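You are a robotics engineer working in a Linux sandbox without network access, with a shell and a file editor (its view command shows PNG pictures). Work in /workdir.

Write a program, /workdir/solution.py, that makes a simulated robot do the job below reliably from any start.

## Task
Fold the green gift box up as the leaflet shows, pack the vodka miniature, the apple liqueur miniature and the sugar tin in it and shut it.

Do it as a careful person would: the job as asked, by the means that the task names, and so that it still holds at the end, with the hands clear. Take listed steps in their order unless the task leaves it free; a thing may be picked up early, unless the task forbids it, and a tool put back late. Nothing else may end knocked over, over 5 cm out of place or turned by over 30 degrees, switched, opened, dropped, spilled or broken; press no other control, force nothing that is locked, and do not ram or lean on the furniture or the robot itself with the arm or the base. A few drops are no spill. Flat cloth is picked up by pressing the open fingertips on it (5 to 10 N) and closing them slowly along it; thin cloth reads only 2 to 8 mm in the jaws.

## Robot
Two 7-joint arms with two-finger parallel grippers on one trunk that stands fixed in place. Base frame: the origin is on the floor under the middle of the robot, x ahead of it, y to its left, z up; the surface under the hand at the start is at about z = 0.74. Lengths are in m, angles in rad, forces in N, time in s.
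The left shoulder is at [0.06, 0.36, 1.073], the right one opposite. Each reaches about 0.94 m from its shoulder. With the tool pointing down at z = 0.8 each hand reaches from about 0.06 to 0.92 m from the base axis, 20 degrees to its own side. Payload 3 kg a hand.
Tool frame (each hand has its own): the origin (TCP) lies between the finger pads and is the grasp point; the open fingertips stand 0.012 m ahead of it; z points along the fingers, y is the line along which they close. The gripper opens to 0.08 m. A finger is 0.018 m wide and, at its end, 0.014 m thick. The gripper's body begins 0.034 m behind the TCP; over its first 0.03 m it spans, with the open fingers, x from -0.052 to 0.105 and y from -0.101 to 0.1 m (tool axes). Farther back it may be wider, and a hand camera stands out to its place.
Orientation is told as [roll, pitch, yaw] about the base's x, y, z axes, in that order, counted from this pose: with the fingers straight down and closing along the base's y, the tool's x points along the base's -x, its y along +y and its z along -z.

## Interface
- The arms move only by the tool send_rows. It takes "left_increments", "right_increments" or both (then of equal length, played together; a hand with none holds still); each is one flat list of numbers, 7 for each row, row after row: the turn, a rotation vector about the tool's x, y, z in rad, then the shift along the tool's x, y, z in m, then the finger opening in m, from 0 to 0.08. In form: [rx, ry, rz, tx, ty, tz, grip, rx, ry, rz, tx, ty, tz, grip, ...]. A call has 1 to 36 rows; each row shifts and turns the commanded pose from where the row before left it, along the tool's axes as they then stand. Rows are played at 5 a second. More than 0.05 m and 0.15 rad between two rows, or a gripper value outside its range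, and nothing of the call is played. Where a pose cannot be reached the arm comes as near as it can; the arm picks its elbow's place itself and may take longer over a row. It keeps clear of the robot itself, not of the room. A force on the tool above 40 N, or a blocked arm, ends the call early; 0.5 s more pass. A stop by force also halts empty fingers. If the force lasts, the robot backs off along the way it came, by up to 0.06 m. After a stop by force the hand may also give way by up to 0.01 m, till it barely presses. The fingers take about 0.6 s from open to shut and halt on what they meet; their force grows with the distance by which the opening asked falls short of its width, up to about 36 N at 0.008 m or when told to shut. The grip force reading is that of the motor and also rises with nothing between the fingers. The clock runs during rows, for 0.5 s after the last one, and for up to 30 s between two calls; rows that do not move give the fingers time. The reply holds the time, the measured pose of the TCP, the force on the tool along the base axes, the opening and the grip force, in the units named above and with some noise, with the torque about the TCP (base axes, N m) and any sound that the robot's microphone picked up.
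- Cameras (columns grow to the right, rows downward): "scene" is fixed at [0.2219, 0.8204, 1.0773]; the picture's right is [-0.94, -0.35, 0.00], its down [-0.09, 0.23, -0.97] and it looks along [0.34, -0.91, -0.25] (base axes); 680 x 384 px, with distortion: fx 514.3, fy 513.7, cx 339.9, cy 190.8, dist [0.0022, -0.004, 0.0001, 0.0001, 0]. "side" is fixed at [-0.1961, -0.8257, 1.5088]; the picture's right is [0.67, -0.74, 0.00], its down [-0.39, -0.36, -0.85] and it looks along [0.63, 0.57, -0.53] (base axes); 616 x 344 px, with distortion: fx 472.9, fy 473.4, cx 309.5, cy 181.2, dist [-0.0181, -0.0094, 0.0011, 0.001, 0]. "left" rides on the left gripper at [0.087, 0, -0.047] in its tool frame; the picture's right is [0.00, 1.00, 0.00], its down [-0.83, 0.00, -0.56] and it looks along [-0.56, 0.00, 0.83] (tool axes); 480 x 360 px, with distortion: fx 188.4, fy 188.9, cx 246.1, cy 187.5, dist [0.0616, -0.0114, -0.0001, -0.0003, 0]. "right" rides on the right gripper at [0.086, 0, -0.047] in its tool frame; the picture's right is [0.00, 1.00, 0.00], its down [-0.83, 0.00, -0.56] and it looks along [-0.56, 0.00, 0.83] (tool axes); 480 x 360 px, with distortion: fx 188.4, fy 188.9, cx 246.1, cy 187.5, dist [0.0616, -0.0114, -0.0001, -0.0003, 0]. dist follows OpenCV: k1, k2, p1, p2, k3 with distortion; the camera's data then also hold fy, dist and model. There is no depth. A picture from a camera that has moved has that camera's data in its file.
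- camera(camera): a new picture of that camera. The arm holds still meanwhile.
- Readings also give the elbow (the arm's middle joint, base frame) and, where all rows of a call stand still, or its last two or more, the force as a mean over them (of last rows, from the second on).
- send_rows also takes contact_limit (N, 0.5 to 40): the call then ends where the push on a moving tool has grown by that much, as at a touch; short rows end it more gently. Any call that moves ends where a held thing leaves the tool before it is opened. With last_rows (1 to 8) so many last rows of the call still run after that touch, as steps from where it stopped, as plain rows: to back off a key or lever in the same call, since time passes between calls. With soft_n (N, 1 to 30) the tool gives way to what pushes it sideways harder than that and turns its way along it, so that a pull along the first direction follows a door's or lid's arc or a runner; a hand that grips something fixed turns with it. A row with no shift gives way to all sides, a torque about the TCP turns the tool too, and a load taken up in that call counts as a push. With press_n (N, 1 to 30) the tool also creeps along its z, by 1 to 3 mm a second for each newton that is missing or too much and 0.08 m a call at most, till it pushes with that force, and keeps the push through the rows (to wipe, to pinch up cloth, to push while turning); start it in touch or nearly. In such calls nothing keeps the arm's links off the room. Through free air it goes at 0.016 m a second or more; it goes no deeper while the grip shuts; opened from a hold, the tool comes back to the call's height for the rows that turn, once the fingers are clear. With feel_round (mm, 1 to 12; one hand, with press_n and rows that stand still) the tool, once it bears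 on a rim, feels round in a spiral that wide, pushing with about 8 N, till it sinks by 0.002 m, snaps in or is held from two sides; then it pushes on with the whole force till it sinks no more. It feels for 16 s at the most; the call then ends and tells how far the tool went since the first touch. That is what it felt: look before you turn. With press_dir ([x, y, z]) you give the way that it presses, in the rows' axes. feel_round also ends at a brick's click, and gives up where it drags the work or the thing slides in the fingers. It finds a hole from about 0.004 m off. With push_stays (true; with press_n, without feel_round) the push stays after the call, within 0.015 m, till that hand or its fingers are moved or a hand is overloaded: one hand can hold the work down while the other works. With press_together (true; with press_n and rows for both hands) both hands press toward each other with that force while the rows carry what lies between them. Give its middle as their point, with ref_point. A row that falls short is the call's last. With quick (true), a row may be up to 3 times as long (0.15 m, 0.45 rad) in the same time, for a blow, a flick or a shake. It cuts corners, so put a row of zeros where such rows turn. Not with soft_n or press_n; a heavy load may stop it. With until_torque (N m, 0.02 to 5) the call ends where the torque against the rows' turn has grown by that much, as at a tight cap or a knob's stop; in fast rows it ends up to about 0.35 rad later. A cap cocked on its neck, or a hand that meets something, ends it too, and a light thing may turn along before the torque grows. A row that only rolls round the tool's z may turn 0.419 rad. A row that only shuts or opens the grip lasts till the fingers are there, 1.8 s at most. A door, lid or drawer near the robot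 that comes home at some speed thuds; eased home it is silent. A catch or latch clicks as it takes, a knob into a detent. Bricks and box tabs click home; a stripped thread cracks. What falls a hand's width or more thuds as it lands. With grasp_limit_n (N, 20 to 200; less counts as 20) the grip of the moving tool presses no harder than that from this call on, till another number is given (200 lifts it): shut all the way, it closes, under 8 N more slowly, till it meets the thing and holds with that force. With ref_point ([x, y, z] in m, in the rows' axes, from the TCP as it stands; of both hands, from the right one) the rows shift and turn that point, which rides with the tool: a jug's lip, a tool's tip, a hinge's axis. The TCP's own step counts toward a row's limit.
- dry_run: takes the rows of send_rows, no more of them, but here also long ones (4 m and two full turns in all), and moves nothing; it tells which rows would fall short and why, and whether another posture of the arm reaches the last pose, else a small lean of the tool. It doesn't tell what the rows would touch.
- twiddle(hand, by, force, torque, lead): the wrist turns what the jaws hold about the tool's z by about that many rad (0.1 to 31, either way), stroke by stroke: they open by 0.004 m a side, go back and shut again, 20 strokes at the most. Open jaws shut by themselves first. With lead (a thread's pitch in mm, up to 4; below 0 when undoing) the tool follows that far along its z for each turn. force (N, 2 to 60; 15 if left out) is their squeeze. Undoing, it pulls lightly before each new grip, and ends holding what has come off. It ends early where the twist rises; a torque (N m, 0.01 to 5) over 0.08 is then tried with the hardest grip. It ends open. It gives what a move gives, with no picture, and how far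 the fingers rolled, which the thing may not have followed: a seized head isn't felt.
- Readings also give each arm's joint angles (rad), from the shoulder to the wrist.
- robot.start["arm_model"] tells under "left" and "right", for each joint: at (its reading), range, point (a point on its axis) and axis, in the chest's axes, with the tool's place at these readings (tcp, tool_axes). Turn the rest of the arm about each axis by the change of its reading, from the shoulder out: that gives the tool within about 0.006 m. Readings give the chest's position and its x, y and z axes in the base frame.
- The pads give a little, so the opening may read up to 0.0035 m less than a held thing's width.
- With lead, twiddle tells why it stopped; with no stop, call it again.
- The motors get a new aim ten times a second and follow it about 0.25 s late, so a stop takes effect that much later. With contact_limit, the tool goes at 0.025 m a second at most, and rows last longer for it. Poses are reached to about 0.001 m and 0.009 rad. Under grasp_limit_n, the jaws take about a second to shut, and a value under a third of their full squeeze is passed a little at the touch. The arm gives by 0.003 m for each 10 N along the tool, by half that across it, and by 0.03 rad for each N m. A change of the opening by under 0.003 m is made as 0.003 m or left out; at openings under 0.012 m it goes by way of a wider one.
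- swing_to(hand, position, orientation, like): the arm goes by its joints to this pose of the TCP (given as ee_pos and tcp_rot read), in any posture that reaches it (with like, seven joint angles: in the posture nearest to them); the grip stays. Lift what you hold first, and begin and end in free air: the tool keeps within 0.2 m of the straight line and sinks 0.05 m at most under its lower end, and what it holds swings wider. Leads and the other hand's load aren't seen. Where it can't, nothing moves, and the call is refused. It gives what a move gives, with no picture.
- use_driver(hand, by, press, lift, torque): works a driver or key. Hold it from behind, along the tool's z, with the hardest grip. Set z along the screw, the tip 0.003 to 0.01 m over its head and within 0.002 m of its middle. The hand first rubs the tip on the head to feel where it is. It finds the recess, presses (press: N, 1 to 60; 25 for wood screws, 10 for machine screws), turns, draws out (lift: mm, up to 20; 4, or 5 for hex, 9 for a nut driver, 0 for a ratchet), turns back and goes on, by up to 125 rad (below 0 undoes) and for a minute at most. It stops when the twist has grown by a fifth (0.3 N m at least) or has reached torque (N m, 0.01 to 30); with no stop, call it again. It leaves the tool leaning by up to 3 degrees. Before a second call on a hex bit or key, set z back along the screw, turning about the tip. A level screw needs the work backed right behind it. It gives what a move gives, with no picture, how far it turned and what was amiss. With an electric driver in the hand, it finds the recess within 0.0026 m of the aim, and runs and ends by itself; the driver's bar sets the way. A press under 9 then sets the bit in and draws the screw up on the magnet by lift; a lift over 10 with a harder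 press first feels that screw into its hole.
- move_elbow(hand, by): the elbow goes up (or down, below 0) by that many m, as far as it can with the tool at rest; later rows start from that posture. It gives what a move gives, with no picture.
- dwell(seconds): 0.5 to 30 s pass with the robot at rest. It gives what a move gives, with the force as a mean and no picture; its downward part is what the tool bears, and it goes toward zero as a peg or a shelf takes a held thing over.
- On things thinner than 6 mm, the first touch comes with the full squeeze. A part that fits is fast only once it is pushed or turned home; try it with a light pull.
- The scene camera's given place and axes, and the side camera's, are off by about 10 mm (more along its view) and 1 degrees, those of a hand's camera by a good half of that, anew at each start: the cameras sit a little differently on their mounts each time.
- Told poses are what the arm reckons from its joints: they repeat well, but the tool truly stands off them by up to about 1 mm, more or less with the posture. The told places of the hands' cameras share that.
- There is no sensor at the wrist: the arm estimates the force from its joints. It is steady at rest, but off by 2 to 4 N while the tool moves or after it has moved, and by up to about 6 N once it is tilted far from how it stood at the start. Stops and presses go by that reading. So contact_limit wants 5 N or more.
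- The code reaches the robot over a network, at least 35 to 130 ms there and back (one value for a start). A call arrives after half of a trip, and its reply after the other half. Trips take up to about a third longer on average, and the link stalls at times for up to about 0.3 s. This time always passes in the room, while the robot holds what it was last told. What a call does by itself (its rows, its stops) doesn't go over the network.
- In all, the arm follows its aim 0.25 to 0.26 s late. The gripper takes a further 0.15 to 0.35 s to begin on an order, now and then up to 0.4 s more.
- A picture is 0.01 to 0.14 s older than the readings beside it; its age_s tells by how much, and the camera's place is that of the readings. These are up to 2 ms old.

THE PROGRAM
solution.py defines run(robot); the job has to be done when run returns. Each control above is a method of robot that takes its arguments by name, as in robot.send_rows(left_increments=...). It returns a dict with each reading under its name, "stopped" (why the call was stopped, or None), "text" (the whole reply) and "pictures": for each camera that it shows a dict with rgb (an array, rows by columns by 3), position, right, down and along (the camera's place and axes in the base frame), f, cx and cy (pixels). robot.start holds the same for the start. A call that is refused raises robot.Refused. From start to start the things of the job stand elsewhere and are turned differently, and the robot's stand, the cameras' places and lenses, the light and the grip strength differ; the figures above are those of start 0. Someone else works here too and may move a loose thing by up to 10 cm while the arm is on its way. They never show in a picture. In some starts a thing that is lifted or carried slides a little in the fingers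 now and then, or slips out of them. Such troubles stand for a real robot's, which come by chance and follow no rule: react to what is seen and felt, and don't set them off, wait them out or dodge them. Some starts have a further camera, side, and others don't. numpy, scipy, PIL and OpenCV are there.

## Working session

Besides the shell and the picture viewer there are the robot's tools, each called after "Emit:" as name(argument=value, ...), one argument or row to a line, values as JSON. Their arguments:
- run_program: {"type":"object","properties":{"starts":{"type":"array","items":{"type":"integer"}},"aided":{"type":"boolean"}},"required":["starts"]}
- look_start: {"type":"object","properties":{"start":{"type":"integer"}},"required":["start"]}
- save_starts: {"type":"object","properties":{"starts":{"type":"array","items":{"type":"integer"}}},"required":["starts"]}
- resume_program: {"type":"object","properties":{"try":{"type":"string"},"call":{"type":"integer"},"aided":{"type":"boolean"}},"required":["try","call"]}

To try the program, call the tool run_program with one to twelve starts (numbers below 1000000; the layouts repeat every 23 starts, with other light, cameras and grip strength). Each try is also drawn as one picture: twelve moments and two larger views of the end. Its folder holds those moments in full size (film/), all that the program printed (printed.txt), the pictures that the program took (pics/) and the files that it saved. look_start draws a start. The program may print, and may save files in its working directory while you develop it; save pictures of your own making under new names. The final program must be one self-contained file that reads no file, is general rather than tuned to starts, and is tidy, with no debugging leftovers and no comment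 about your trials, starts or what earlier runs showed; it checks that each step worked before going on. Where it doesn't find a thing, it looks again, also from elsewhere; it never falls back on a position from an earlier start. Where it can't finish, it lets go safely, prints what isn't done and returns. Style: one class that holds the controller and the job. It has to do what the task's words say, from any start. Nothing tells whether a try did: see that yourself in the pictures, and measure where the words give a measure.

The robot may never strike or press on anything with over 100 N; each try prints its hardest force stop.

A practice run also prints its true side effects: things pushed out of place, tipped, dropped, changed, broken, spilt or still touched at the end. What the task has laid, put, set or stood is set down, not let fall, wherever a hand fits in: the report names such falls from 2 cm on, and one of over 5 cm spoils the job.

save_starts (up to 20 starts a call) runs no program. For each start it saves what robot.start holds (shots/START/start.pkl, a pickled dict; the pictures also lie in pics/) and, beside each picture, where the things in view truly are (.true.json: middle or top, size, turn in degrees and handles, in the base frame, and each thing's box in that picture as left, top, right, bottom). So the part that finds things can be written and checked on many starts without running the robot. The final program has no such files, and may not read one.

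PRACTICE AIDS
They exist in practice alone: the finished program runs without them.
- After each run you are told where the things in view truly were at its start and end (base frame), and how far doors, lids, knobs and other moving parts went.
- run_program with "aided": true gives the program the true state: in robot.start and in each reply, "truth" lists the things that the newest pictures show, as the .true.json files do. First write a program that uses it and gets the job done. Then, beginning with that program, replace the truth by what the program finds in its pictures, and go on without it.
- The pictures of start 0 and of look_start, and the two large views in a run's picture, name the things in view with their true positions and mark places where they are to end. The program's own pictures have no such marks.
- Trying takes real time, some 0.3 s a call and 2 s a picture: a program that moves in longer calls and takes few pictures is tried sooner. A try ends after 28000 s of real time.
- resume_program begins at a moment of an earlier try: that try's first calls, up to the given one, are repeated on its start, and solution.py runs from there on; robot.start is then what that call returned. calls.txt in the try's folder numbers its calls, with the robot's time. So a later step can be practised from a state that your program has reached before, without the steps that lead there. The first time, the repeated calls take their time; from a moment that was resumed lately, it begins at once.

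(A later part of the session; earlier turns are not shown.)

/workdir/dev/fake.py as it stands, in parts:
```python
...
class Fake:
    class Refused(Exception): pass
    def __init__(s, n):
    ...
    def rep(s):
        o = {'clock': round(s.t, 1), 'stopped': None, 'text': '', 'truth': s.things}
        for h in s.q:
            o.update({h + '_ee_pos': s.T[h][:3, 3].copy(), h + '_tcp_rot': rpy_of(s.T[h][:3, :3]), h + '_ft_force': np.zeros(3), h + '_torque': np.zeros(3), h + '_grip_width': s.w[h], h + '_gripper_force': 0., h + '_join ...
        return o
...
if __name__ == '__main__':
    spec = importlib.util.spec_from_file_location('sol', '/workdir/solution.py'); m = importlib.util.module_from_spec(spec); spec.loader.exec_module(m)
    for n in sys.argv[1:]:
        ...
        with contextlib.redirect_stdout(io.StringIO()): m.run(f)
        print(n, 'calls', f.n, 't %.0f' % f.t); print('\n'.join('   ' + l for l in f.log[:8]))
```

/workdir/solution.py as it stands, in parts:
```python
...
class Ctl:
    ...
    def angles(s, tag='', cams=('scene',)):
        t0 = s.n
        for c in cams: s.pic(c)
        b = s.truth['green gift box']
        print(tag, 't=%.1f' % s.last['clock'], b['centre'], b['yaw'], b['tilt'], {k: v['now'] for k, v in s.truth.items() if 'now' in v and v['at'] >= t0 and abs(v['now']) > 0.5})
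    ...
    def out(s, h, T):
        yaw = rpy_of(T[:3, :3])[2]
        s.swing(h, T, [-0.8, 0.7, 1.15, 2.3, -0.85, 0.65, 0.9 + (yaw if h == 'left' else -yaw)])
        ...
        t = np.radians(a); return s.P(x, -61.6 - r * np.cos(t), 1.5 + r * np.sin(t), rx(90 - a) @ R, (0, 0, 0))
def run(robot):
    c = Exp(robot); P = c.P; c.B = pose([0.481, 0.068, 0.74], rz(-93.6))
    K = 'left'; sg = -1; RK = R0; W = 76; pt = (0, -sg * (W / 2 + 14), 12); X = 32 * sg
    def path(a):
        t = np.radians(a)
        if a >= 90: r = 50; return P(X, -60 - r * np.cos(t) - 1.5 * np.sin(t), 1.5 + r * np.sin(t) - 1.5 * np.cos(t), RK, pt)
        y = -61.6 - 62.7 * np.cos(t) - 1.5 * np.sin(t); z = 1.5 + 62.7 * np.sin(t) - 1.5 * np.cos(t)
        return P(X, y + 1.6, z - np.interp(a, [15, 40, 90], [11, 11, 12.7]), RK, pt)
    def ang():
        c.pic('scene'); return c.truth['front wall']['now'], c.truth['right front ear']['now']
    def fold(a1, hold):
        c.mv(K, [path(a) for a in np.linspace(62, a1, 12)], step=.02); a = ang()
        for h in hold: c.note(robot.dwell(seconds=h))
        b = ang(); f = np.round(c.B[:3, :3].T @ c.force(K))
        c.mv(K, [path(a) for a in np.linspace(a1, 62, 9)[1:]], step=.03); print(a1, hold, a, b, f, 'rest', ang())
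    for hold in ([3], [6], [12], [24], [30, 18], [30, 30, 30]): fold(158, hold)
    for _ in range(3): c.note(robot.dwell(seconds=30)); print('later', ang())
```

```bash
cd /workdir
cat > dev/main.py <<'EOF'
import numpy as np
import cv2
from scipy.spatial.transform import Rotation

HANDS = ('left', 'right')
TABLE = 740.0
DOWN = np.diag([-1.0, 1.0, -1.0])


def turn(axis, degrees):
    return Rotation.from_rotvec(np.radians(degrees) * np.asarray(axis, float)).as_matrix()


def rx(degrees):
    return turn((1, 0, 0), degrees)


def ry(degrees):
    return turn((0, 1, 0), degrees)


def rz(degrees):
    return turn((0, 0, 1), degrees)


def pose(place, axes=np.eye(3), point=(0, 0, 0)):
    """The pose with these axes that has its own `point` at `place`."""
    T = np.eye(4)
    T[:3, :3] = axes
    T[:3, 3] = np.asarray(place, float) - axes @ np.asarray(point, float)
    return T


def hinge(point, axes):
    return pose(point, axes, point)


def shift(x=0.0, y=0.0, z=0.0):
    return pose((x, y, z))


def twist(A, B):
    return Rotation.from_matrix(A[:3, :3].T @ B[:3, :3]).as_rotvec()


def blend(A, B, s):
    return pose(A[:3, 3] + s * (B[:3, 3] - A[:3, 3]), A[:3, :3] @ Rotation.from_rotvec(s * twist(A, B)).as_matrix())


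def polar(degrees):
    return np.array([np.cos(np.radians(degrees)), np.sin(np.radians(degrees))])


def steps(a, b, size):
    return np.linspace(a, b, int(np.ceil(abs(b - a) / size)) + 1)


def hand_of(side):
    return 'right' if side > 0 else 'left'


def outward(side, lean=0.0):
    """Jaws across the box, camera and lean toward this side."""
    return ry(side * lean) @ rz(90 + 90 * side) @ DOWN


ALONG = rz(90) @ DOWN


class Trouble(Exception):
    pass


class GiftBox:
    def __init__(self, robot):
        self.robot = robot
        self.state = dict(robot.start)
        self.aim = {h: self.measured(h) for h in HANDS}
        self.jaws = {h: 80.0 for h in HANDS}
        self.box = np.eye(4)
        self.keep = 0.6

    # ------------------------------------------------------------------ control

    def call(self, control, **args):
        reply = getattr(self.robot, control)(**args)
        self.state.update(reply)
        return reply

    def measured(self, hand):
        axes = Rotation.from_euler('xyz', self.state[hand + '_tcp_rot']).as_matrix() @ DOWN
        return pose(np.array(self.state[hand + '_ee_pos']) * 1e3, axes)

    def force(self, hand):
        return np.array(self.state[hand + '_ft_force'])

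    def width(self, hand):
        return self.state[hand + '_grip_width'] * 1e3

    def play(self, ways, jaws=None, speed=200.0, **options):
        """Takes the hands through their poses (base frame) together, easing in and out."""
        jaws = jaws or {}
        count = max(len(way) for way in ways.values())
        ways = {h: [self.aim[h]] + list(way) + [way[-1]] * (count - len(way)) for h, way in ways.items()}
        widths = {h: np.broadcast_to(jaws.get(h, self.jaws[h]), count) for h in ways}
        length = [max(max(np.linalg.norm(w[i + 1][:3, 3] - w[i][:3, 3]) / 45, np.linalg.norm(twist(w[i], w[i + 1])) / 0.14)
                      for w in ways.values()) for i in range(count)]
        rows = []
        for i in range(count):
            before, after, marks = sum(length[:i]), sum(length[i + 1:]), [0.0]
            while len(marks) == 1 or marks[-1] < length[i] - 1e-9:
                starting = np.sqrt(0.44 * (before + marks[-1])) + 0.16
                ending = max(np.sqrt(0.44 * (length[i] - marks[-1] + after)) - 0.22, 0.06)
                marks.append(marks[-1] + min(speed / 225, 1.0, starting, ending))
            rows += [{h: (blend(w[i], w[i + 1], m / marks[-1]), widths[h][i]) for h, w in ways.items()} for m in marks[1:]]
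        for first in range(0, len(rows), 36):
            args = {h + '_increments': [] for h in ways}
            for row in rows[first:first + 36]:
                for h, (T, w) in row.items():
                    step = self.aim[h][:3, :3].T @ (T[:3, 3] - self.aim[h][:3, 3])
                    args[h + '_increments'] += [float(v) for v in (*twist(self.aim[h], T), *step / 1e3, w / 1e3)]
                    self.aim[h], self.jaws[h] = T, w
            reply = self.call('send_rows', **args, **options)
            short = any(np.linalg.norm(self.measured(h)[:3, 3] - self.aim[h][:3, 3]) > 15 for h in ways)
            if reply['stopped'] or short:
                self.aim = {h: self.measured(h) for h in HANDS}
                raise Trouble(reply['stopped'] or 'a pose was out of reach')

    def move(self, hand, *way, jaws=None, speed=200.0):
        """Takes one hand through poses given in the box's frame."""
        way = [self.box @ T for T in way] or [self.aim[hand]]
        self.play({hand: way}, {} if jaws is None else {hand: jaws}, speed)

    def local(self, hand):
        return np.linalg.inv(self.box) @ self.aim[hand]

    def wait(self, seconds):
        self.call('dwell', seconds=float(seconds))

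    def swing(self, hand, T):
        """Goes by the joints to a pose in free air, with the elbow turned away from the other arm."""
        rpy = Rotation.from_matrix(T[:3, :3] @ DOWN).as_euler('xyz')
        like = [-0.8, 0.7, 1.15, 2.3, -0.85, 0.65, 0.9 + float(rpy[2] if hand == 'left' else -rpy[2])]
        self.call('swing_to', hand=hand, position=[float(v) for v in T[:3, 3] / 1e3], orientation=[float(v) for v in rpy], like=like)
        self.aim[hand] = self.measured(hand)

    # ------------------------------------------------------------------ folding

    def raise_front(self):
        holder, worker = ('left', 'right') if self.box[1, 1] > 0 else ('right', 'left')
        side = 1 if worker == 'right' else -1
        back = (0, -side * 52, 12)

        def press(y, z):
            return pose((-32 * side, y, z), outward(-side), (0, 0, 12))

        def finger(y, z):
            return pose((32 * side, y, z), outward(side), back)

        def on_edge(angle, radius, below):
            c, s = polar(angle)
            return finger(-61.6 - radius * c - below * s, 1.5 + radius * s - below * c)

        def behind(angle):
            if angle >= 90:
                return shift(y=1.6) @ on_edge(angle, 50, 1.5)
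            return shift(y=1.6, z=-np.interp(angle, (40, 90), (11, 12.7))) @ on_edge(angle, 62.7, 1.5)

        self.swing(holder, self.box @ shift(x=-28 * side) @ press(100, 200))
        self.swing(worker, self.box @ shift(x=68 * side) @ finger(-135, 200))
        self.play({holder: [self.box @ press(62, z) for z in (60, 6)], worker: [self.box @ finger(-135, 60), self.box @ finger(-131, 4)]},
                  {holder: 80, worker: 76})
        self.move(holder, press(62, -4), speed=15)
        self.move(worker, finger(-128, 1), finger(-119.3, 1), speed=10)
        self.move(worker, *[on_edge(a, 57.7, 0.5) for a in steps(3, 50, 4)], speed=20)
        self.wait(2)
        self.move(worker, finger(-140, 50))
        self.move(holder, press(62, 12), press(185, 12), press(185, 6))
        self.move(holder, press(185, -4), speed=15)
        self.move(worker, finger(-135, 20), finger(-128, 6))
        self.move(worker, *[behind(a) for a in steps(15, 151.5, 7)], speed=60)
        self.wait(10)
        self.note('front held')
        self.move(worker, *[behind(a) for a in steps(145, 70, 12)], speed=120)
        self.play({holder: [self.box @ press(185, 110)], worker: [shift(z=90) @ self.aim[worker]]})
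        self.note('front')

    def front_grip(self, x, side, radius=50.0):
        return pose((x, -61.6, 1.5 + radius), outward(side))

    def hold_front(self, side, x=25.0):
        hand = hand_of(side)
        self.swing(hand, self.box @ self.front_grip(side * x, side, 130))
        self.move(hand, self.front_grip(side * x, side), jaws=40)
        self.move(hand, jaws=0)

    def let_go(self, hand, width=30.0, rise=80.0):
        self.move(hand, jaws=width)
        self.play({hand: [shift(z=rise) @ self.aim[hand]]})

    def corner(self, side, x, y, z):
        """The shut fingers, leaning outward, with the inner edge of their tips at this place."""
        return pose((side * x, y, z), outward(side, 25), (-9, 0, 12))

    def get_under(self, side, edge, y, lift):
        hand, holder = hand_of(side), hand_of(-side)
        rest = self.local(holder)
        self.play({hand: [self.box @ self.corner(side, edge + 25, y, 90)], holder: [self.box @ shift(z=lift) @ rest]}, {hand: 0})
        self.move(hand, self.corner(side, edge + 12, y, 20), self.corner(side, edge - 8.5, y, 20), speed=120)
        self.note('under')
        self.move(holder, rest, speed=80)

    def fold_back_ear(self, side):
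        hand = hand_of(side)

        def at(angle, radius=46.0):
            x, z = (100, 1.5) + radius * polar(angle - 2)
            return self.corner(side, x, 88, z)

        self.get_under(side, 157.5, 88, 77)
        self.move(hand, *[at(a) for a in steps(30, 88 / self.keep, 12)], speed=90)
        self.wait(7)
        self.note('back ear held')
        self.move(hand, *[at(a) for a in steps(135, 65, 18)], self.corner(side, 140, 88, 100))
        self.note('back ear')

    def fold_front_ear(self, side):
        hand = hand_of(side)

        def at(angle, z=42.0):
            c, s = polar(angle)
            x, y = (100, -62.3) + np.interp(angle, (90, 140), (34, 46)) * polar(angle) + (1.5 + 14 * abs(c)) * np.array([s, -c])
            return self.corner(side, x, y, z)

        self.move(hand, at(-50, 100), at(-50))
        self.move(hand, *[at(a) for a in steps(-40, 88 / self.keep, 12)], speed=90)
        self.wait(7)
        self.note('front ear held')
        self.move(hand, *[at(a) for a in steps(135, 65, 18)], at(65, 100))
        self.note('front ear')

    def start_side(self, side):
        hand = hand_of(side)

        def at(angle):
            x, z = (103.4, 1.5) + 112 * polar(angle)
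            return self.corner(side, x, -5, z)

        self.get_under(side, 234, -5, 55)
        self.move(hand, *[at(a) for a in steps(16, 64, 8)], speed=90)
        self.wait(3)
        self.note('side held')
        self.move(hand, *[at(a) for a in steps(56, 32, 8)], self.corner(side, 235, -5, 70), self.corner(side, 235, -5, 140))
        self.note('side')

    def ear_grip(self, wall, ear, lean, out=0.0):
        grip = pose((-100, 97.6, 43.5), rx(-lean) @ ALONG, (0, 0, out))
        return hinge((0, 61.6, 1.5), rx(wall)) @ hinge((-100, 0, 1.5), ry(ear - 90)) @ grip

    def raise_back(self):
        self.swing('left', self.box @ self.ear_grip(0, 88, 35, 90))
        for start, end, lean in ((0, 60, 35), (35, 88, 60)):
            self.move('left', self.ear_grip(start, 88, lean, 50), self.ear_grip(start, 88, lean), jaws=30)
            self.move('left', jaws=0)
            self.note('ear pinched')
            self.move('left', *[self.ear_grip(a, np.interp(a - start, (0, 25), (88, 65)), lean) for a in steps(start + 5, end, 6)], speed=90)
            self.note('back raised')
            if end < 88:
                self.wait(5)
                self.move('left', *[self.ear_grip(a, np.interp(a, (35, 50), (88, 65)), lean) for a in steps(55, 35, 5)], speed=90)
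                self.move('left', jaws=30)
                self.move('left', self.ear_grip(35, 88, lean, 50))
                self.note('back rests')

    @staticmethod
    def chain(outer, top, along):
        """A point on the outside of the inner wall, with the outer wall and both top creases at these angles."""
        inner = polar(outer + 2 * top)
        return (103.4, 1.5) + 62.9 * polar(outer) + 6.8 * polar(outer + top) + along * inner + 1.5 * np.array([inner[1], -inner[0]])

    def roll_side(self, side):
        hand = hand_of(side)

        def finger(x, z, width, lean, back=0.0):
            return pose((side * x, 0, z), ry(side * lean) @ ALONG, (0, side * (width / 2 + back), 12))

        def push(outer, top):
            x, z = self.chain(outer, top, 43)
            return finger(max(x, self.chain(outer, top, 61)[0]), z, 44, 12, 14)

        self.swing(hand, self.box @ finger(225, 150, 44, 12, 14))
        self.move(hand, finger(225, 66, 44, 12, 14), jaws=44)
        self.move(hand, *[push(*a) for a in ((40, 3), (55, 6), (70, 10), (84, 15))], speed=70)
        self.note('up', hand)
        self.move(hand, *[push(*a) for a in ((88, 25), (90, 35), (90, 45))], speed=60)
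        self.note('level', hand)
        for tops in ((50, 55, 60), (65, 70), (75, 80)):
            way, widths = [], []
            for top in tops:
                x, z = self.chain(90, top, 29 + (top - 45) / 5)
                widths.append(109 - x)
                way.append(finger(x, z, widths[-1], np.interp(top, (55, 80), (12, 0))))
            self.move(hand, *way, jaws=widths, speed=20)
            self.note(f'top {top}', hand)
        self.move(hand, finger(95, 26, 10, 0), jaws=10, speed=20)
        self.wait(1)
        self.note('shut', hand)
        self.let_go(hand, 40, 100)
        self.note('free', hand)

    def note(self, text, *cameras):
        pass

    def stage_front(self):
        self.locate()
        self.raise_front()

    def stage_right_flaps(self):
        self.locate()
        self.swing('right', self.box @ self.corner(1, 200, 60, 140))
        self.hold_front(-1)
        self.locate()
        self.fold_back_ear(1)
        self.fold_front_ear(1)
        self.start_side(1)
        self.let_go('left')

    def stage_left_flaps(self):
        self.swing('left', self.box @ self.corner(-1, 200, 60, 140))
        self.hold_front(1)
        self.locate()
        self.fold_back_ear(-1)
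        self.fold_front_ear(-1)

    def stage_back(self):
        self.let_go('right')
        self.hold_front(1, 70)
        self.locate()
        self.raise_back()
        self.let_go('right')

    def stage_right_side(self):
        self.locate()
        self.roll_side(1)

    STAGES = ('front', 'right_flaps', 'left_flaps', 'back', 'right_side')
EOF
cat > dev/wrap.py <<'EOF'


# ---- practice wrapper (never part of the final file)
import pickle, base64, time
np.set_printoptions(precision=1, suppress=True, linewidth=200)
SHORT = {'front wall': 'F', 'back wall': 'B', 'tuck flap': 'tuck', 'lid': 'lid'}
for _s in ('left', 'right'):
    SHORT.update({f'{_s} {a}': _s[0] + b for a, b in (('front ear', 'fe'), ('back ear', 'be'), ('outer wall', 'o'), ('wall top', 't'), ('inner wall', 'i'), ('lid wing', 'w'))})
class Dev(GiftBox):
    def __init__(s, robot):
        s.n = 0; s.truth = {}; s.sounds = []
        super().__init__(robot); s.take(robot.start)
    def take(s, rep):
        t = rep.get('truth')
        if t:
            if isinstance(t, dict): t = t.get('things', t)
            for x in t: s.truth[x['name'].replace('green gift box ', '')] = dict(x, at=s.n)
        for l in (rep.get('text') or '').split('\n'):
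            if any(k in l for k in ('click', 'sound', 'heard', 'thud')): s.sounds.append(l[:80])
    def call(s, control, **a):
        r = super().call(control, **a); s.n += 1; s.take(r); return r
    def look(s, cams):
        n0 = s.n
        for c in cams: s.call('camera', camera=c)
        return n0
    def note(s, text, *cams):
        if not VERBOSE or (VERBOSE is not True and not any(text.startswith(v) for v in VERBOSE)): return
        n0 = s.look(('scene',) + cams); b = s.truth['green gift box']
        d = (np.linalg.inv(s.box) @ np.r_[np.array(b['centre']) * 1e3, 1])[:3]
        ang = ' '.join(f"{SHORT.get(k, k)}={v['now']:.1f}" for k, v in s.truth.items() if 'now' in v and v['at'] > n0 and abs(v['now']) > 1)
        print(f"#{s.n} {text}: box{np.round(d).astype(int)} {ang} |", ' '.join(f"{h[0]} w={s.width(h):.1f} F={np.round(s.box[:3,:3].T@s.force(h)).astype(int)}" for h in HANDS), *s.sounds); s.sounds = []
    def true_box(s):
        b = s.truth['green gift box']; c = np.array(b['centre']); yaw = b['yaw']; num = []
        for k, off in (('tuck flap', 90), ('lid', 90), ('back wall', 90), ('left inner wall', 180), ('right inner wall', 0), ('left wall top', 180), ('right wall top', 0), ('left outer wall', 180), ('right outer wall', 0), ('front wall', -90)):
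            if k in s.truth and 'pivot' in s.truth[k] and s.truth[k]['at'] == b['at']:
                v = np.array(s.truth[k]['pivot']) - c
                d = (np.degrees(np.arctan2(v[1], v[0])) - off - yaw + 180) % 360 - 180
                if abs(d) < 1 and np.linalg.norm(v) > 0.1: num.append(d)
        if num: yaw += np.mean(num)
        return pose([c[0] * 1e3, c[1] * 1e3, TABLE], rz(yaw))
    def locate(s):
        s.look(('scene',)); s.box = s.true_box()
def run(robot):
    c = Dev(robot); names = list(c.STAGES)
    if RESUME:
        st = pickle.loads(base64.b64decode(RESUME)); first = st.pop('_next'); c.__dict__.update(st); names = names[names.index(first):] if first in names else names[names.index(st['_done']) + 1:]
    try:
        for i, n in enumerate(names):
            getattr(c, 'stage_' + n)()
            st = {k: v for k, v in c.__dict__.items() if k not in ('robot', 'state')}; st['_done'] = n; st['_next'] = None
            if not getattr(robot, 'fake', False): pickle.dump(st, open(f'after_{n}.pkl', 'wb'))
            print(f'== {n} done at call {c.n}, t={c.state["clock"]}')
            if n == UNTIL: break
    except Trouble as e:
        print('TROUBLE', e); globals()['VERBOSE'] = True; c.note('trouble')
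EOF
cat > st.sh <<'EOF'
#!/bin/bash
# usage: [UNTIL=stage] [V='("a","b")'] ./st.sh [run stage_done]
cd /workdir
python3 - "$@" <<'PY'
import sys, glob, base64, pickle, os
res = 'None'
if len(sys.argv) > 2:
    f = glob.glob(f'runs/{sys.argv[1]}*/**/after_{sys.argv[2]}.pkl', recursive=True)[0]
    raw = open(f, 'rb').read(); res = repr(base64.b64encode(raw).decode()); print('resume', f.split('/')[1], 'call', pickle.loads(raw)['n'])
src = open('dev/main.py').read().split('\n\ndef run(robot):')[0]
open('solution.py', 'w').write(src + open('dev/wrap.py').read() + f"\nRESUME = {res}\nUNTIL = {os.environ.get('UNTIL')!r}\nVERBOSE = {os.environ.get('V', 'True')}\n")
PY
EOF
chmod +x st.sh; sed -i 's/    class Refused(Exception): pass/    fake = True\n    class Refused(Exception): pass/; s/f.log\[:8\]/f.log[:14]/' dev/fake.py; ./st.sh && python3 dev/fake.py 22
```

```text
22 calls 120 t 158
```

```bash
cd /workdir && cat st.sh && wc -l dev/*.py solution.py
```

```text
#!/bin/bash
# usage: [UNTIL=stage] [V='("a","b")'] ./st.sh [run stage_done]
cd /workdir
python3 - "$@" <<'PY'
import sys, glob, base64, pickle, os
res = 'None'
if len(sys.argv) > 2:
    f = glob.glob(f'runs/{sys.argv[1]}*/**/after_{sys.argv[2]}.pkl', recursive=True)[0]
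    raw = open(f, 'rb').read(); res = repr(base64.b64encode(raw).decode()); print('resume', f.split('/')[1], 'call', pickle.loads(raw)['n'])
src = open('dev/main.py').read().split('\n\ndef run(robot):')[0]
open('solution.py', 'w').write(src + open('dev/wrap.py').read() + f"\nRESUME = {res}\nUNTIL = {os.environ.get('UNTIL')!r}\nVERBOSE = {os.environ.get('V', 'True')}\n")
PY
   31 dev/e1.py
   18 dev/e10.py
   23 dev/e11.py
   39 dev/e12.py
   17 dev/e13.py
   34 dev/e14.py
   14 dev/e15.py
   15 dev/e16.py
   14 dev/e17.py
   19 dev/e18.py
   14 dev/e19.py
   20 dev/e2.py
   17 dev/e20.py
   22 dev/e3.py
   30 dev/e4.py
   28 dev/e5.py
   26 dev/e6.py
   23 dev/e7.py
   16 dev/e8.py
   18 dev/e9.py
   57 dev/fake.py
  131 dev/geo.py
  132 dev/lib0.py
  346 dev/main.py
   25 dev/p1.py
   37 dev/p2.py
   17 dev/rect_hand.py
   26 dev/tools.py
   55 dev/wrap.py
  405 solution.py
 1669 total
```

```bash
cd /workdir && cat dev/main.py
```

```text
import numpy as np
import cv2
from scipy.spatial.transform import Rotation

HANDS = ('left', 'right')
TABLE = 740.0
DOWN = np.diag([-1.0, 1.0, -1.0])


def turn(axis, degrees):
    return Rotation.from_rotvec(np.radians(degrees) * np.asarray(axis, float)).as_matrix()


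def rx(degrees):
    return turn((1, 0, 0), degrees)


def ry(degrees):
    return turn((0, 1, 0), degrees)


def rz(degrees):
    return turn((0, 0, 1), degrees)


def pose(place, axes=np.eye(3), point=(0, 0, 0)):
    """The pose with these axes that has its own `point` at `place`."""
    T = np.eye(4)
    T[:3, :3] = axes
    T[:3, 3] = np.asarray(place, float) - axes @ np.asarray(point, float)
    return T


def hinge(point, axes):
    return pose(point, axes, point)


def shift(x=0.0, y=0.0, z=0.0):
    return pose((x, y, z))


def twist(A, B):
    return Rotation.from_matrix(A[:3, :3].T @ B[:3, :3]).as_rotvec()


def blend(A, B, s):
    return pose(A[:3, 3] + s * (B[:3, 3] - A[:3, 3]), A[:3, :3] @ Rotation.from_rotvec(s * twist(A, B)).as_matrix())


def polar(degrees):
    return np.array([np.cos(np.radians(degrees)), np.sin(np.radians(degrees))])


def steps(a, b, size):
    return np.linspace(a, b, int(np.ceil(abs(b - a) / size)) + 1)


def hand_of(side):
    return 'right' if side > 0 else 'left'


def outward(side, lean=0.0):
    """Jaws across the box, camera and lean toward this side."""
    return ry(side * lean) @ rz(90 + 90 * side) @ DOWN


ALONG = rz(90) @ DOWN


class Trouble(Exception):
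    pass


class GiftBox:
    def __init__(self, robot):
        self.robot = robot
        self.state = dict(robot.start)
        self.aim = {h: self.measured(h) for h in HANDS}
        self.jaws = {h: 80.0 for h in HANDS}
        self.box = np.eye(4)
        self.keep = 0.6

    # ------------------------------------------------------------------ control

    def call(self, control, **args):
        reply = getattr(self.robot, control)(**args)
        self.state.update(reply)
        return reply

    def measured(self, hand):
        axes = Rotation.from_euler('xyz', self.state[hand + '_tcp_rot']).as_matrix() @ DOWN
        return pose(np.array(self.state[hand + '_ee_pos']) * 1e3, axes)

    def force(self, hand):
        return np.array(self.state[hand + '_ft_force'])

    def width(self, hand):
        return self.state[hand + '_grip_width'] * 1e3

    def play(self, ways, jaws=None, speed=200.0, **options):
        """Takes the hands through their poses (base frame) together, easing in and out."""
        jaws = jaws or {}
        count = max(len(way) for way in ways.values())
        ways = {h: [self.aim[h]] + list(way) + [way[-1]] * (count - len(way)) for h, way in ways.items()}
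        widths = {h: np.broadcast_to(jaws.get(h, self.jaws[h]), count) for h in ways}
        length = [max(max(np.linalg.norm(w[i + 1][:3, 3] - w[i][:3, 3]) / 45, np.linalg.norm(twist(w[i], w[i + 1])) / 0.14)
                      for w in ways.values()) for i in range(count)]
        rows = []
        for i in range(count):
            before, after, marks = sum(length[:i]), sum(length[i + 1:]), [0.0]
            while len(marks) == 1 or marks[-1] < length[i] - 1e-9:
                starting = np.sqrt(0.44 * (before + marks[-1])) + 0.16
                ending = max(np.sqrt(0.44 * (length[i] - marks[-1] + after)) - 0.22, 0.06)
                marks.append(marks[-1] + min(speed / 225, 1.0, starting, ending))
            rows += [{h: (blend(w[i], w[i + 1], m / marks[-1]), widths[h][i]) for h, w in ways.items()} for m in marks[1:]]
        for first in range(0, len(rows), 36):
            args = {h + '_increments': [] for h in ways}
            for row in rows[first:first + 36]:
                for h, (T, w) in row.items():
                    step = self.aim[h][:3, :3].T @ (T[:3, 3] - self.aim[h][:3, 3])
                    args[h + '_increments'] += [float(v) for v in (*twist(self.aim[h], T), *step / 1e3, w / 1e3)]
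                    self.aim[h], self.jaws[h] = T, w
            reply = self.call('send_rows', **args, **options)
            short = any(np.linalg.norm(self.measured(h)[:3, 3] - self.aim[h][:3, 3]) > 15 for h in ways)
            if reply['stopped'] or short:
                self.aim = {h: self.measured(h) for h in HANDS}
                raise Trouble(reply['stopped'] or 'a pose was out of reach')

    def move(self, hand, *way, jaws=None, speed=200.0):
        """Takes one hand through poses given in the box's frame."""
        way = [self.box @ T for T in way] or [self.aim[hand]]
        self.play({hand: way}, {} if jaws is None else {hand: jaws}, speed)

    def local(self, hand):
        return np.linalg.inv(self.box) @ self.aim[hand]

    def wait(self, seconds):
        self.call('dwell', seconds=float(seconds))

    def swing(self, hand, T):
        """Goes by the joints to a pose in free air, with the elbow turned away from the other arm."""
        rpy = Rotation.from_matrix(T[:3, :3] @ DOWN).as_euler('xyz')
        like = [-0.8, 0.7, 1.15, 2.3, -0.85, 0.65, 0.9 + float(rpy[2] if hand == 'left' else -rpy[2])]
        self.call('swing_to', hand=hand, position=[float(v) for v in T[:3, 3] / 1e3], orientation=[float(v) for v in rpy], like=like)
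        self.aim[hand] = self.measured(hand)

    # ------------------------------------------------------------------ folding

    def raise_front(self):
        holder, worker = ('left', 'right') if self.box[1, 1] > 0 else ('right', 'left')
        side = 1 if worker == 'right' else -1
        back = (0, -side * 52, 12)

        def press(y, z):
            return pose((-32 * side, y, z), outward(-side), (0, 0, 12))

        def finger(y, z):
            return pose((32 * side, y, z), outward(side), back)

        def on_edge(angle, radius, below):
            c, s = polar(angle)
            return finger(-61.6 - radius * c - below * s, 1.5 + radius * s - below * c)

        def behind(angle):
            if angle >= 90:
                return shift(y=1.6) @ on_edge(angle, 50, 1.5)
            return shift(y=1.6, z=-np.interp(angle, (40, 90), (11, 12.7))) @ on_edge(angle, 62.7, 1.5)

        self.swing(holder, self.box @ shift(x=-28 * side) @ press(100, 200))
        self.swing(worker, self.box @ shift(x=68 * side) @ finger(-135, 200))
        self.play({holder: [self.box @ press(62, z) for z in (60, 6)], worker: [self.box @ finger(-135, 60), self.box @ finger(-131, 4)]},
                  {holder: 80, worker: 76})
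        self.move(holder, press(62, -4), speed=15)
        self.move(worker, finger(-128, 1), finger(-119.3, 1), speed=10)
        self.move(worker, *[on_edge(a, 57.7, 0.5) for a in steps(3, 50, 4)], speed=20)
        self.wait(2)
        self.move(worker, finger(-140, 50))
        self.move(holder, press(62, 12), press(185, 12), press(185, 6))
        self.move(holder, press(185, -4), speed=15)
        self.move(worker, finger(-135, 20), finger(-128, 6))
        self.move(worker, *[behind(a) for a in steps(15, 151.5, 7)], speed=60)
        self.wait(10)
        self.note('front held')
        self.move(worker, *[behind(a) for a in steps(145, 70, 12)], speed=120)
        self.play({holder: [self.box @ press(185, 110)], worker: [shift(z=90) @ self.aim[worker]]})
        self.note('front')

    def front_grip(self, x, side, radius=50.0):
        return pose((x, -61.6, 1.5 + radius), outward(side))

    def hold_front(self, side, x=25.0):
        hand = hand_of(side)
        self.swing(hand, self.box @ self.front_grip(side * x, side, 130))
        self.move(hand, self.front_grip(side * x, side), jaws=40)
        self.move(hand, jaws=0)

    def let_go(self, hand, width=30.0, rise=80.0):
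        self.move(hand, jaws=width)
        self.play({hand: [shift(z=rise) @ self.aim[hand]]})

    def corner(self, side, x, y, z):
        """The shut fingers, leaning outward, with the inner edge of their tips at this place."""
        return pose((side * x, y, z), outward(side, 25), (-9, 0, 12))

    def get_under(self, side, edge, y, lift):
        hand, holder = hand_of(side), hand_of(-side)
        rest = self.local(holder)
        self.play({hand: [self.box @ self.corner(side, edge + 25, y, 90)], holder: [self.box @ shift(z=lift) @ rest]}, {hand: 0})
        self.move(hand, self.corner(side, edge + 12, y, 20), self.corner(side, edge - 8.5, y, 20), speed=120)
        self.note('under')
        self.move(holder, rest, speed=80)

    def fold_back_ear(self, side):
        hand = hand_of(side)

        def at(angle, radius=46.0):
            x, z = (100, 1.5) + radius * polar(angle - 2)
            return self.corner(side, x, 88, z)

        self.get_under(side, 157.5, 88, 77)
        self.move(hand, *[at(a) for a in steps(30, 88 / self.keep, 12)], speed=90)
        self.wait(7)
        self.note('back ear held')
        self.move(hand, *[at(a) for a in steps(135, 65, 18)], self.corner(side, 140, 88, 100))
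        self.note('back ear')

    def fold_front_ear(self, side):
        hand = hand_of(side)

        def at(angle, z=42.0):
            c, s = polar(angle)
            x, y = (100, -62.3) + np.interp(angle, (90, 140), (34, 46)) * polar(angle) + (1.5 + 14 * abs(c)) * np.array([s, -c])
            return self.corner(side, x, y, z)

        self.move(hand, at(-50, 100), at(-50))
        self.move(hand, *[at(a) for a in steps(-40, 88 / self.keep, 12)], speed=90)
        self.wait(7)
        self.note('front ear held')
        self.move(hand, *[at(a) for a in steps(135, 65, 18)], at(65, 100))
        self.note('front ear')

    def start_side(self, side):
        hand = hand_of(side)

        def at(angle):
            x, z = (103.4, 1.5) + 112 * polar(angle)
            return self.corner(side, x, -5, z)

        self.get_under(side, 234, -5, 55)
        self.move(hand, *[at(a) for a in steps(16, 64, 8)], speed=90)
        self.wait(3)
        self.note('side held')
        self.move(hand, *[at(a) for a in steps(56, 32, 8)], self.corner(side, 235, -5, 70), self.corner(side, 235, -5, 140))
        self.note('side')

    def ear_grip(self, wall, ear, lean, out=0.0):
        grip = pose((-100, 97.6, 43.5), rx(-lean) @ ALONG, (0, 0, out))
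        return hinge((0, 61.6, 1.5), rx(wall)) @ hinge((-100, 0, 1.5), ry(ear - 90)) @ grip

    def raise_back(self):
        self.swing('left', self.box @ self.ear_grip(0, 88, 35, 90))
        for start, end, lean in ((0, 60, 35), (35, 88, 60)):
            self.move('left', self.ear_grip(start, 88, lean, 50), self.ear_grip(start, 88, lean), jaws=30)
            self.move('left', jaws=0)
            self.note('ear pinched')
            self.move('left', *[self.ear_grip(a, np.interp(a - start, (0, 25), (88, 65)), lean) for a in steps(start + 5, end, 6)], speed=90)
            self.note('back raised')
            if end < 88:
                self.wait(5)
                self.move('left', *[self.ear_grip(a, np.interp(a, (35, 50), (88, 65)), lean) for a in steps(55, 35, 5)], speed=90)
                self.move('left', jaws=30)
                self.move('left', self.ear_grip(35, 88, lean, 50))
                self.note('back rests')

    @staticmethod
    def chain(outer, top, along):
        """A point on the outside of the inner wall, with the outer wall and both top creases at these angles."""
        inner = polar(outer + 2 * top)
        return (103.4, 1.5) + 62.9 * polar(outer) + 6.8 * polar(outer + top) + along * inner + 1.5 * np.array([inner[1], -inner[0]])

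    def roll_side(self, side):
        hand = hand_of(side)

        def finger(x, z, width, lean, back=0.0):
            return pose((side * x, 0, z), ry(side * lean) @ ALONG, (0, side * (width / 2 + back), 12))

        def push(outer, top):
            x, z = self.chain(outer, top, 43)
            return finger(max(x, self.chain(outer, top, 61)[0]), z, 44, 12, 14)

        self.swing(hand, self.box @ finger(225, 150, 44, 12, 14))
        self.move(hand, finger(225, 66, 44, 12, 14), jaws=44)
        self.move(hand, *[push(*a) for a in ((40, 3), (55, 6), (70, 10), (84, 15))], speed=70)
        self.note('up', hand)
        self.move(hand, *[push(*a) for a in ((88, 25), (90, 35), (90, 45))], speed=60)
        self.note('level', hand)
        for tops in ((50, 55, 60), (65, 70), (75, 80)):
            way, widths = [], []
            for top in tops:
                x, z = self.chain(90, top, 29 + (top - 45) / 5)
                widths.append(109 - x)
                way.append(finger(x, z, widths[-1], np.interp(top, (55, 80), (12, 0))))
            self.move(hand, *way, jaws=widths, speed=20)
            self.note(f'top {top}', hand)
        self.move(hand, finger(95, 26, 10, 0), jaws=10, speed=20)
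        self.wait(1)
        self.note('shut', hand)
        self.let_go(hand, 40, 100)
        self.note('free', hand)

    def note(self, text, *cameras):
        pass

    def stage_front(self):
        self.locate()
        self.raise_front()

    def stage_right_flaps(self):
        self.locate()
        self.swing('right', self.box @ self.corner(1, 200, 60, 140))
        self.hold_front(-1)
        self.locate()
        self.fold_back_ear(1)
        self.fold_front_ear(1)
        self.start_side(1)
        self.let_go('left')

    def stage_left_flaps(self):
        self.swing('left', self.box @ self.corner(-1, 200, 60, 140))
        self.hold_front(1)
        self.locate()
        self.fold_back_ear(-1)
        self.fold_front_ear(-1)

    def stage_back(self):
        self.let_go('right')
        self.hold_front(1, 70)
        self.locate()
        self.raise_back()
        self.let_go('right')

    def stage_right_side(self):
        self.locate()
        self.roll_side(1)

    STAGES = ('front', 'right_flaps', 'left_flaps', 'back', 'right_side')
```

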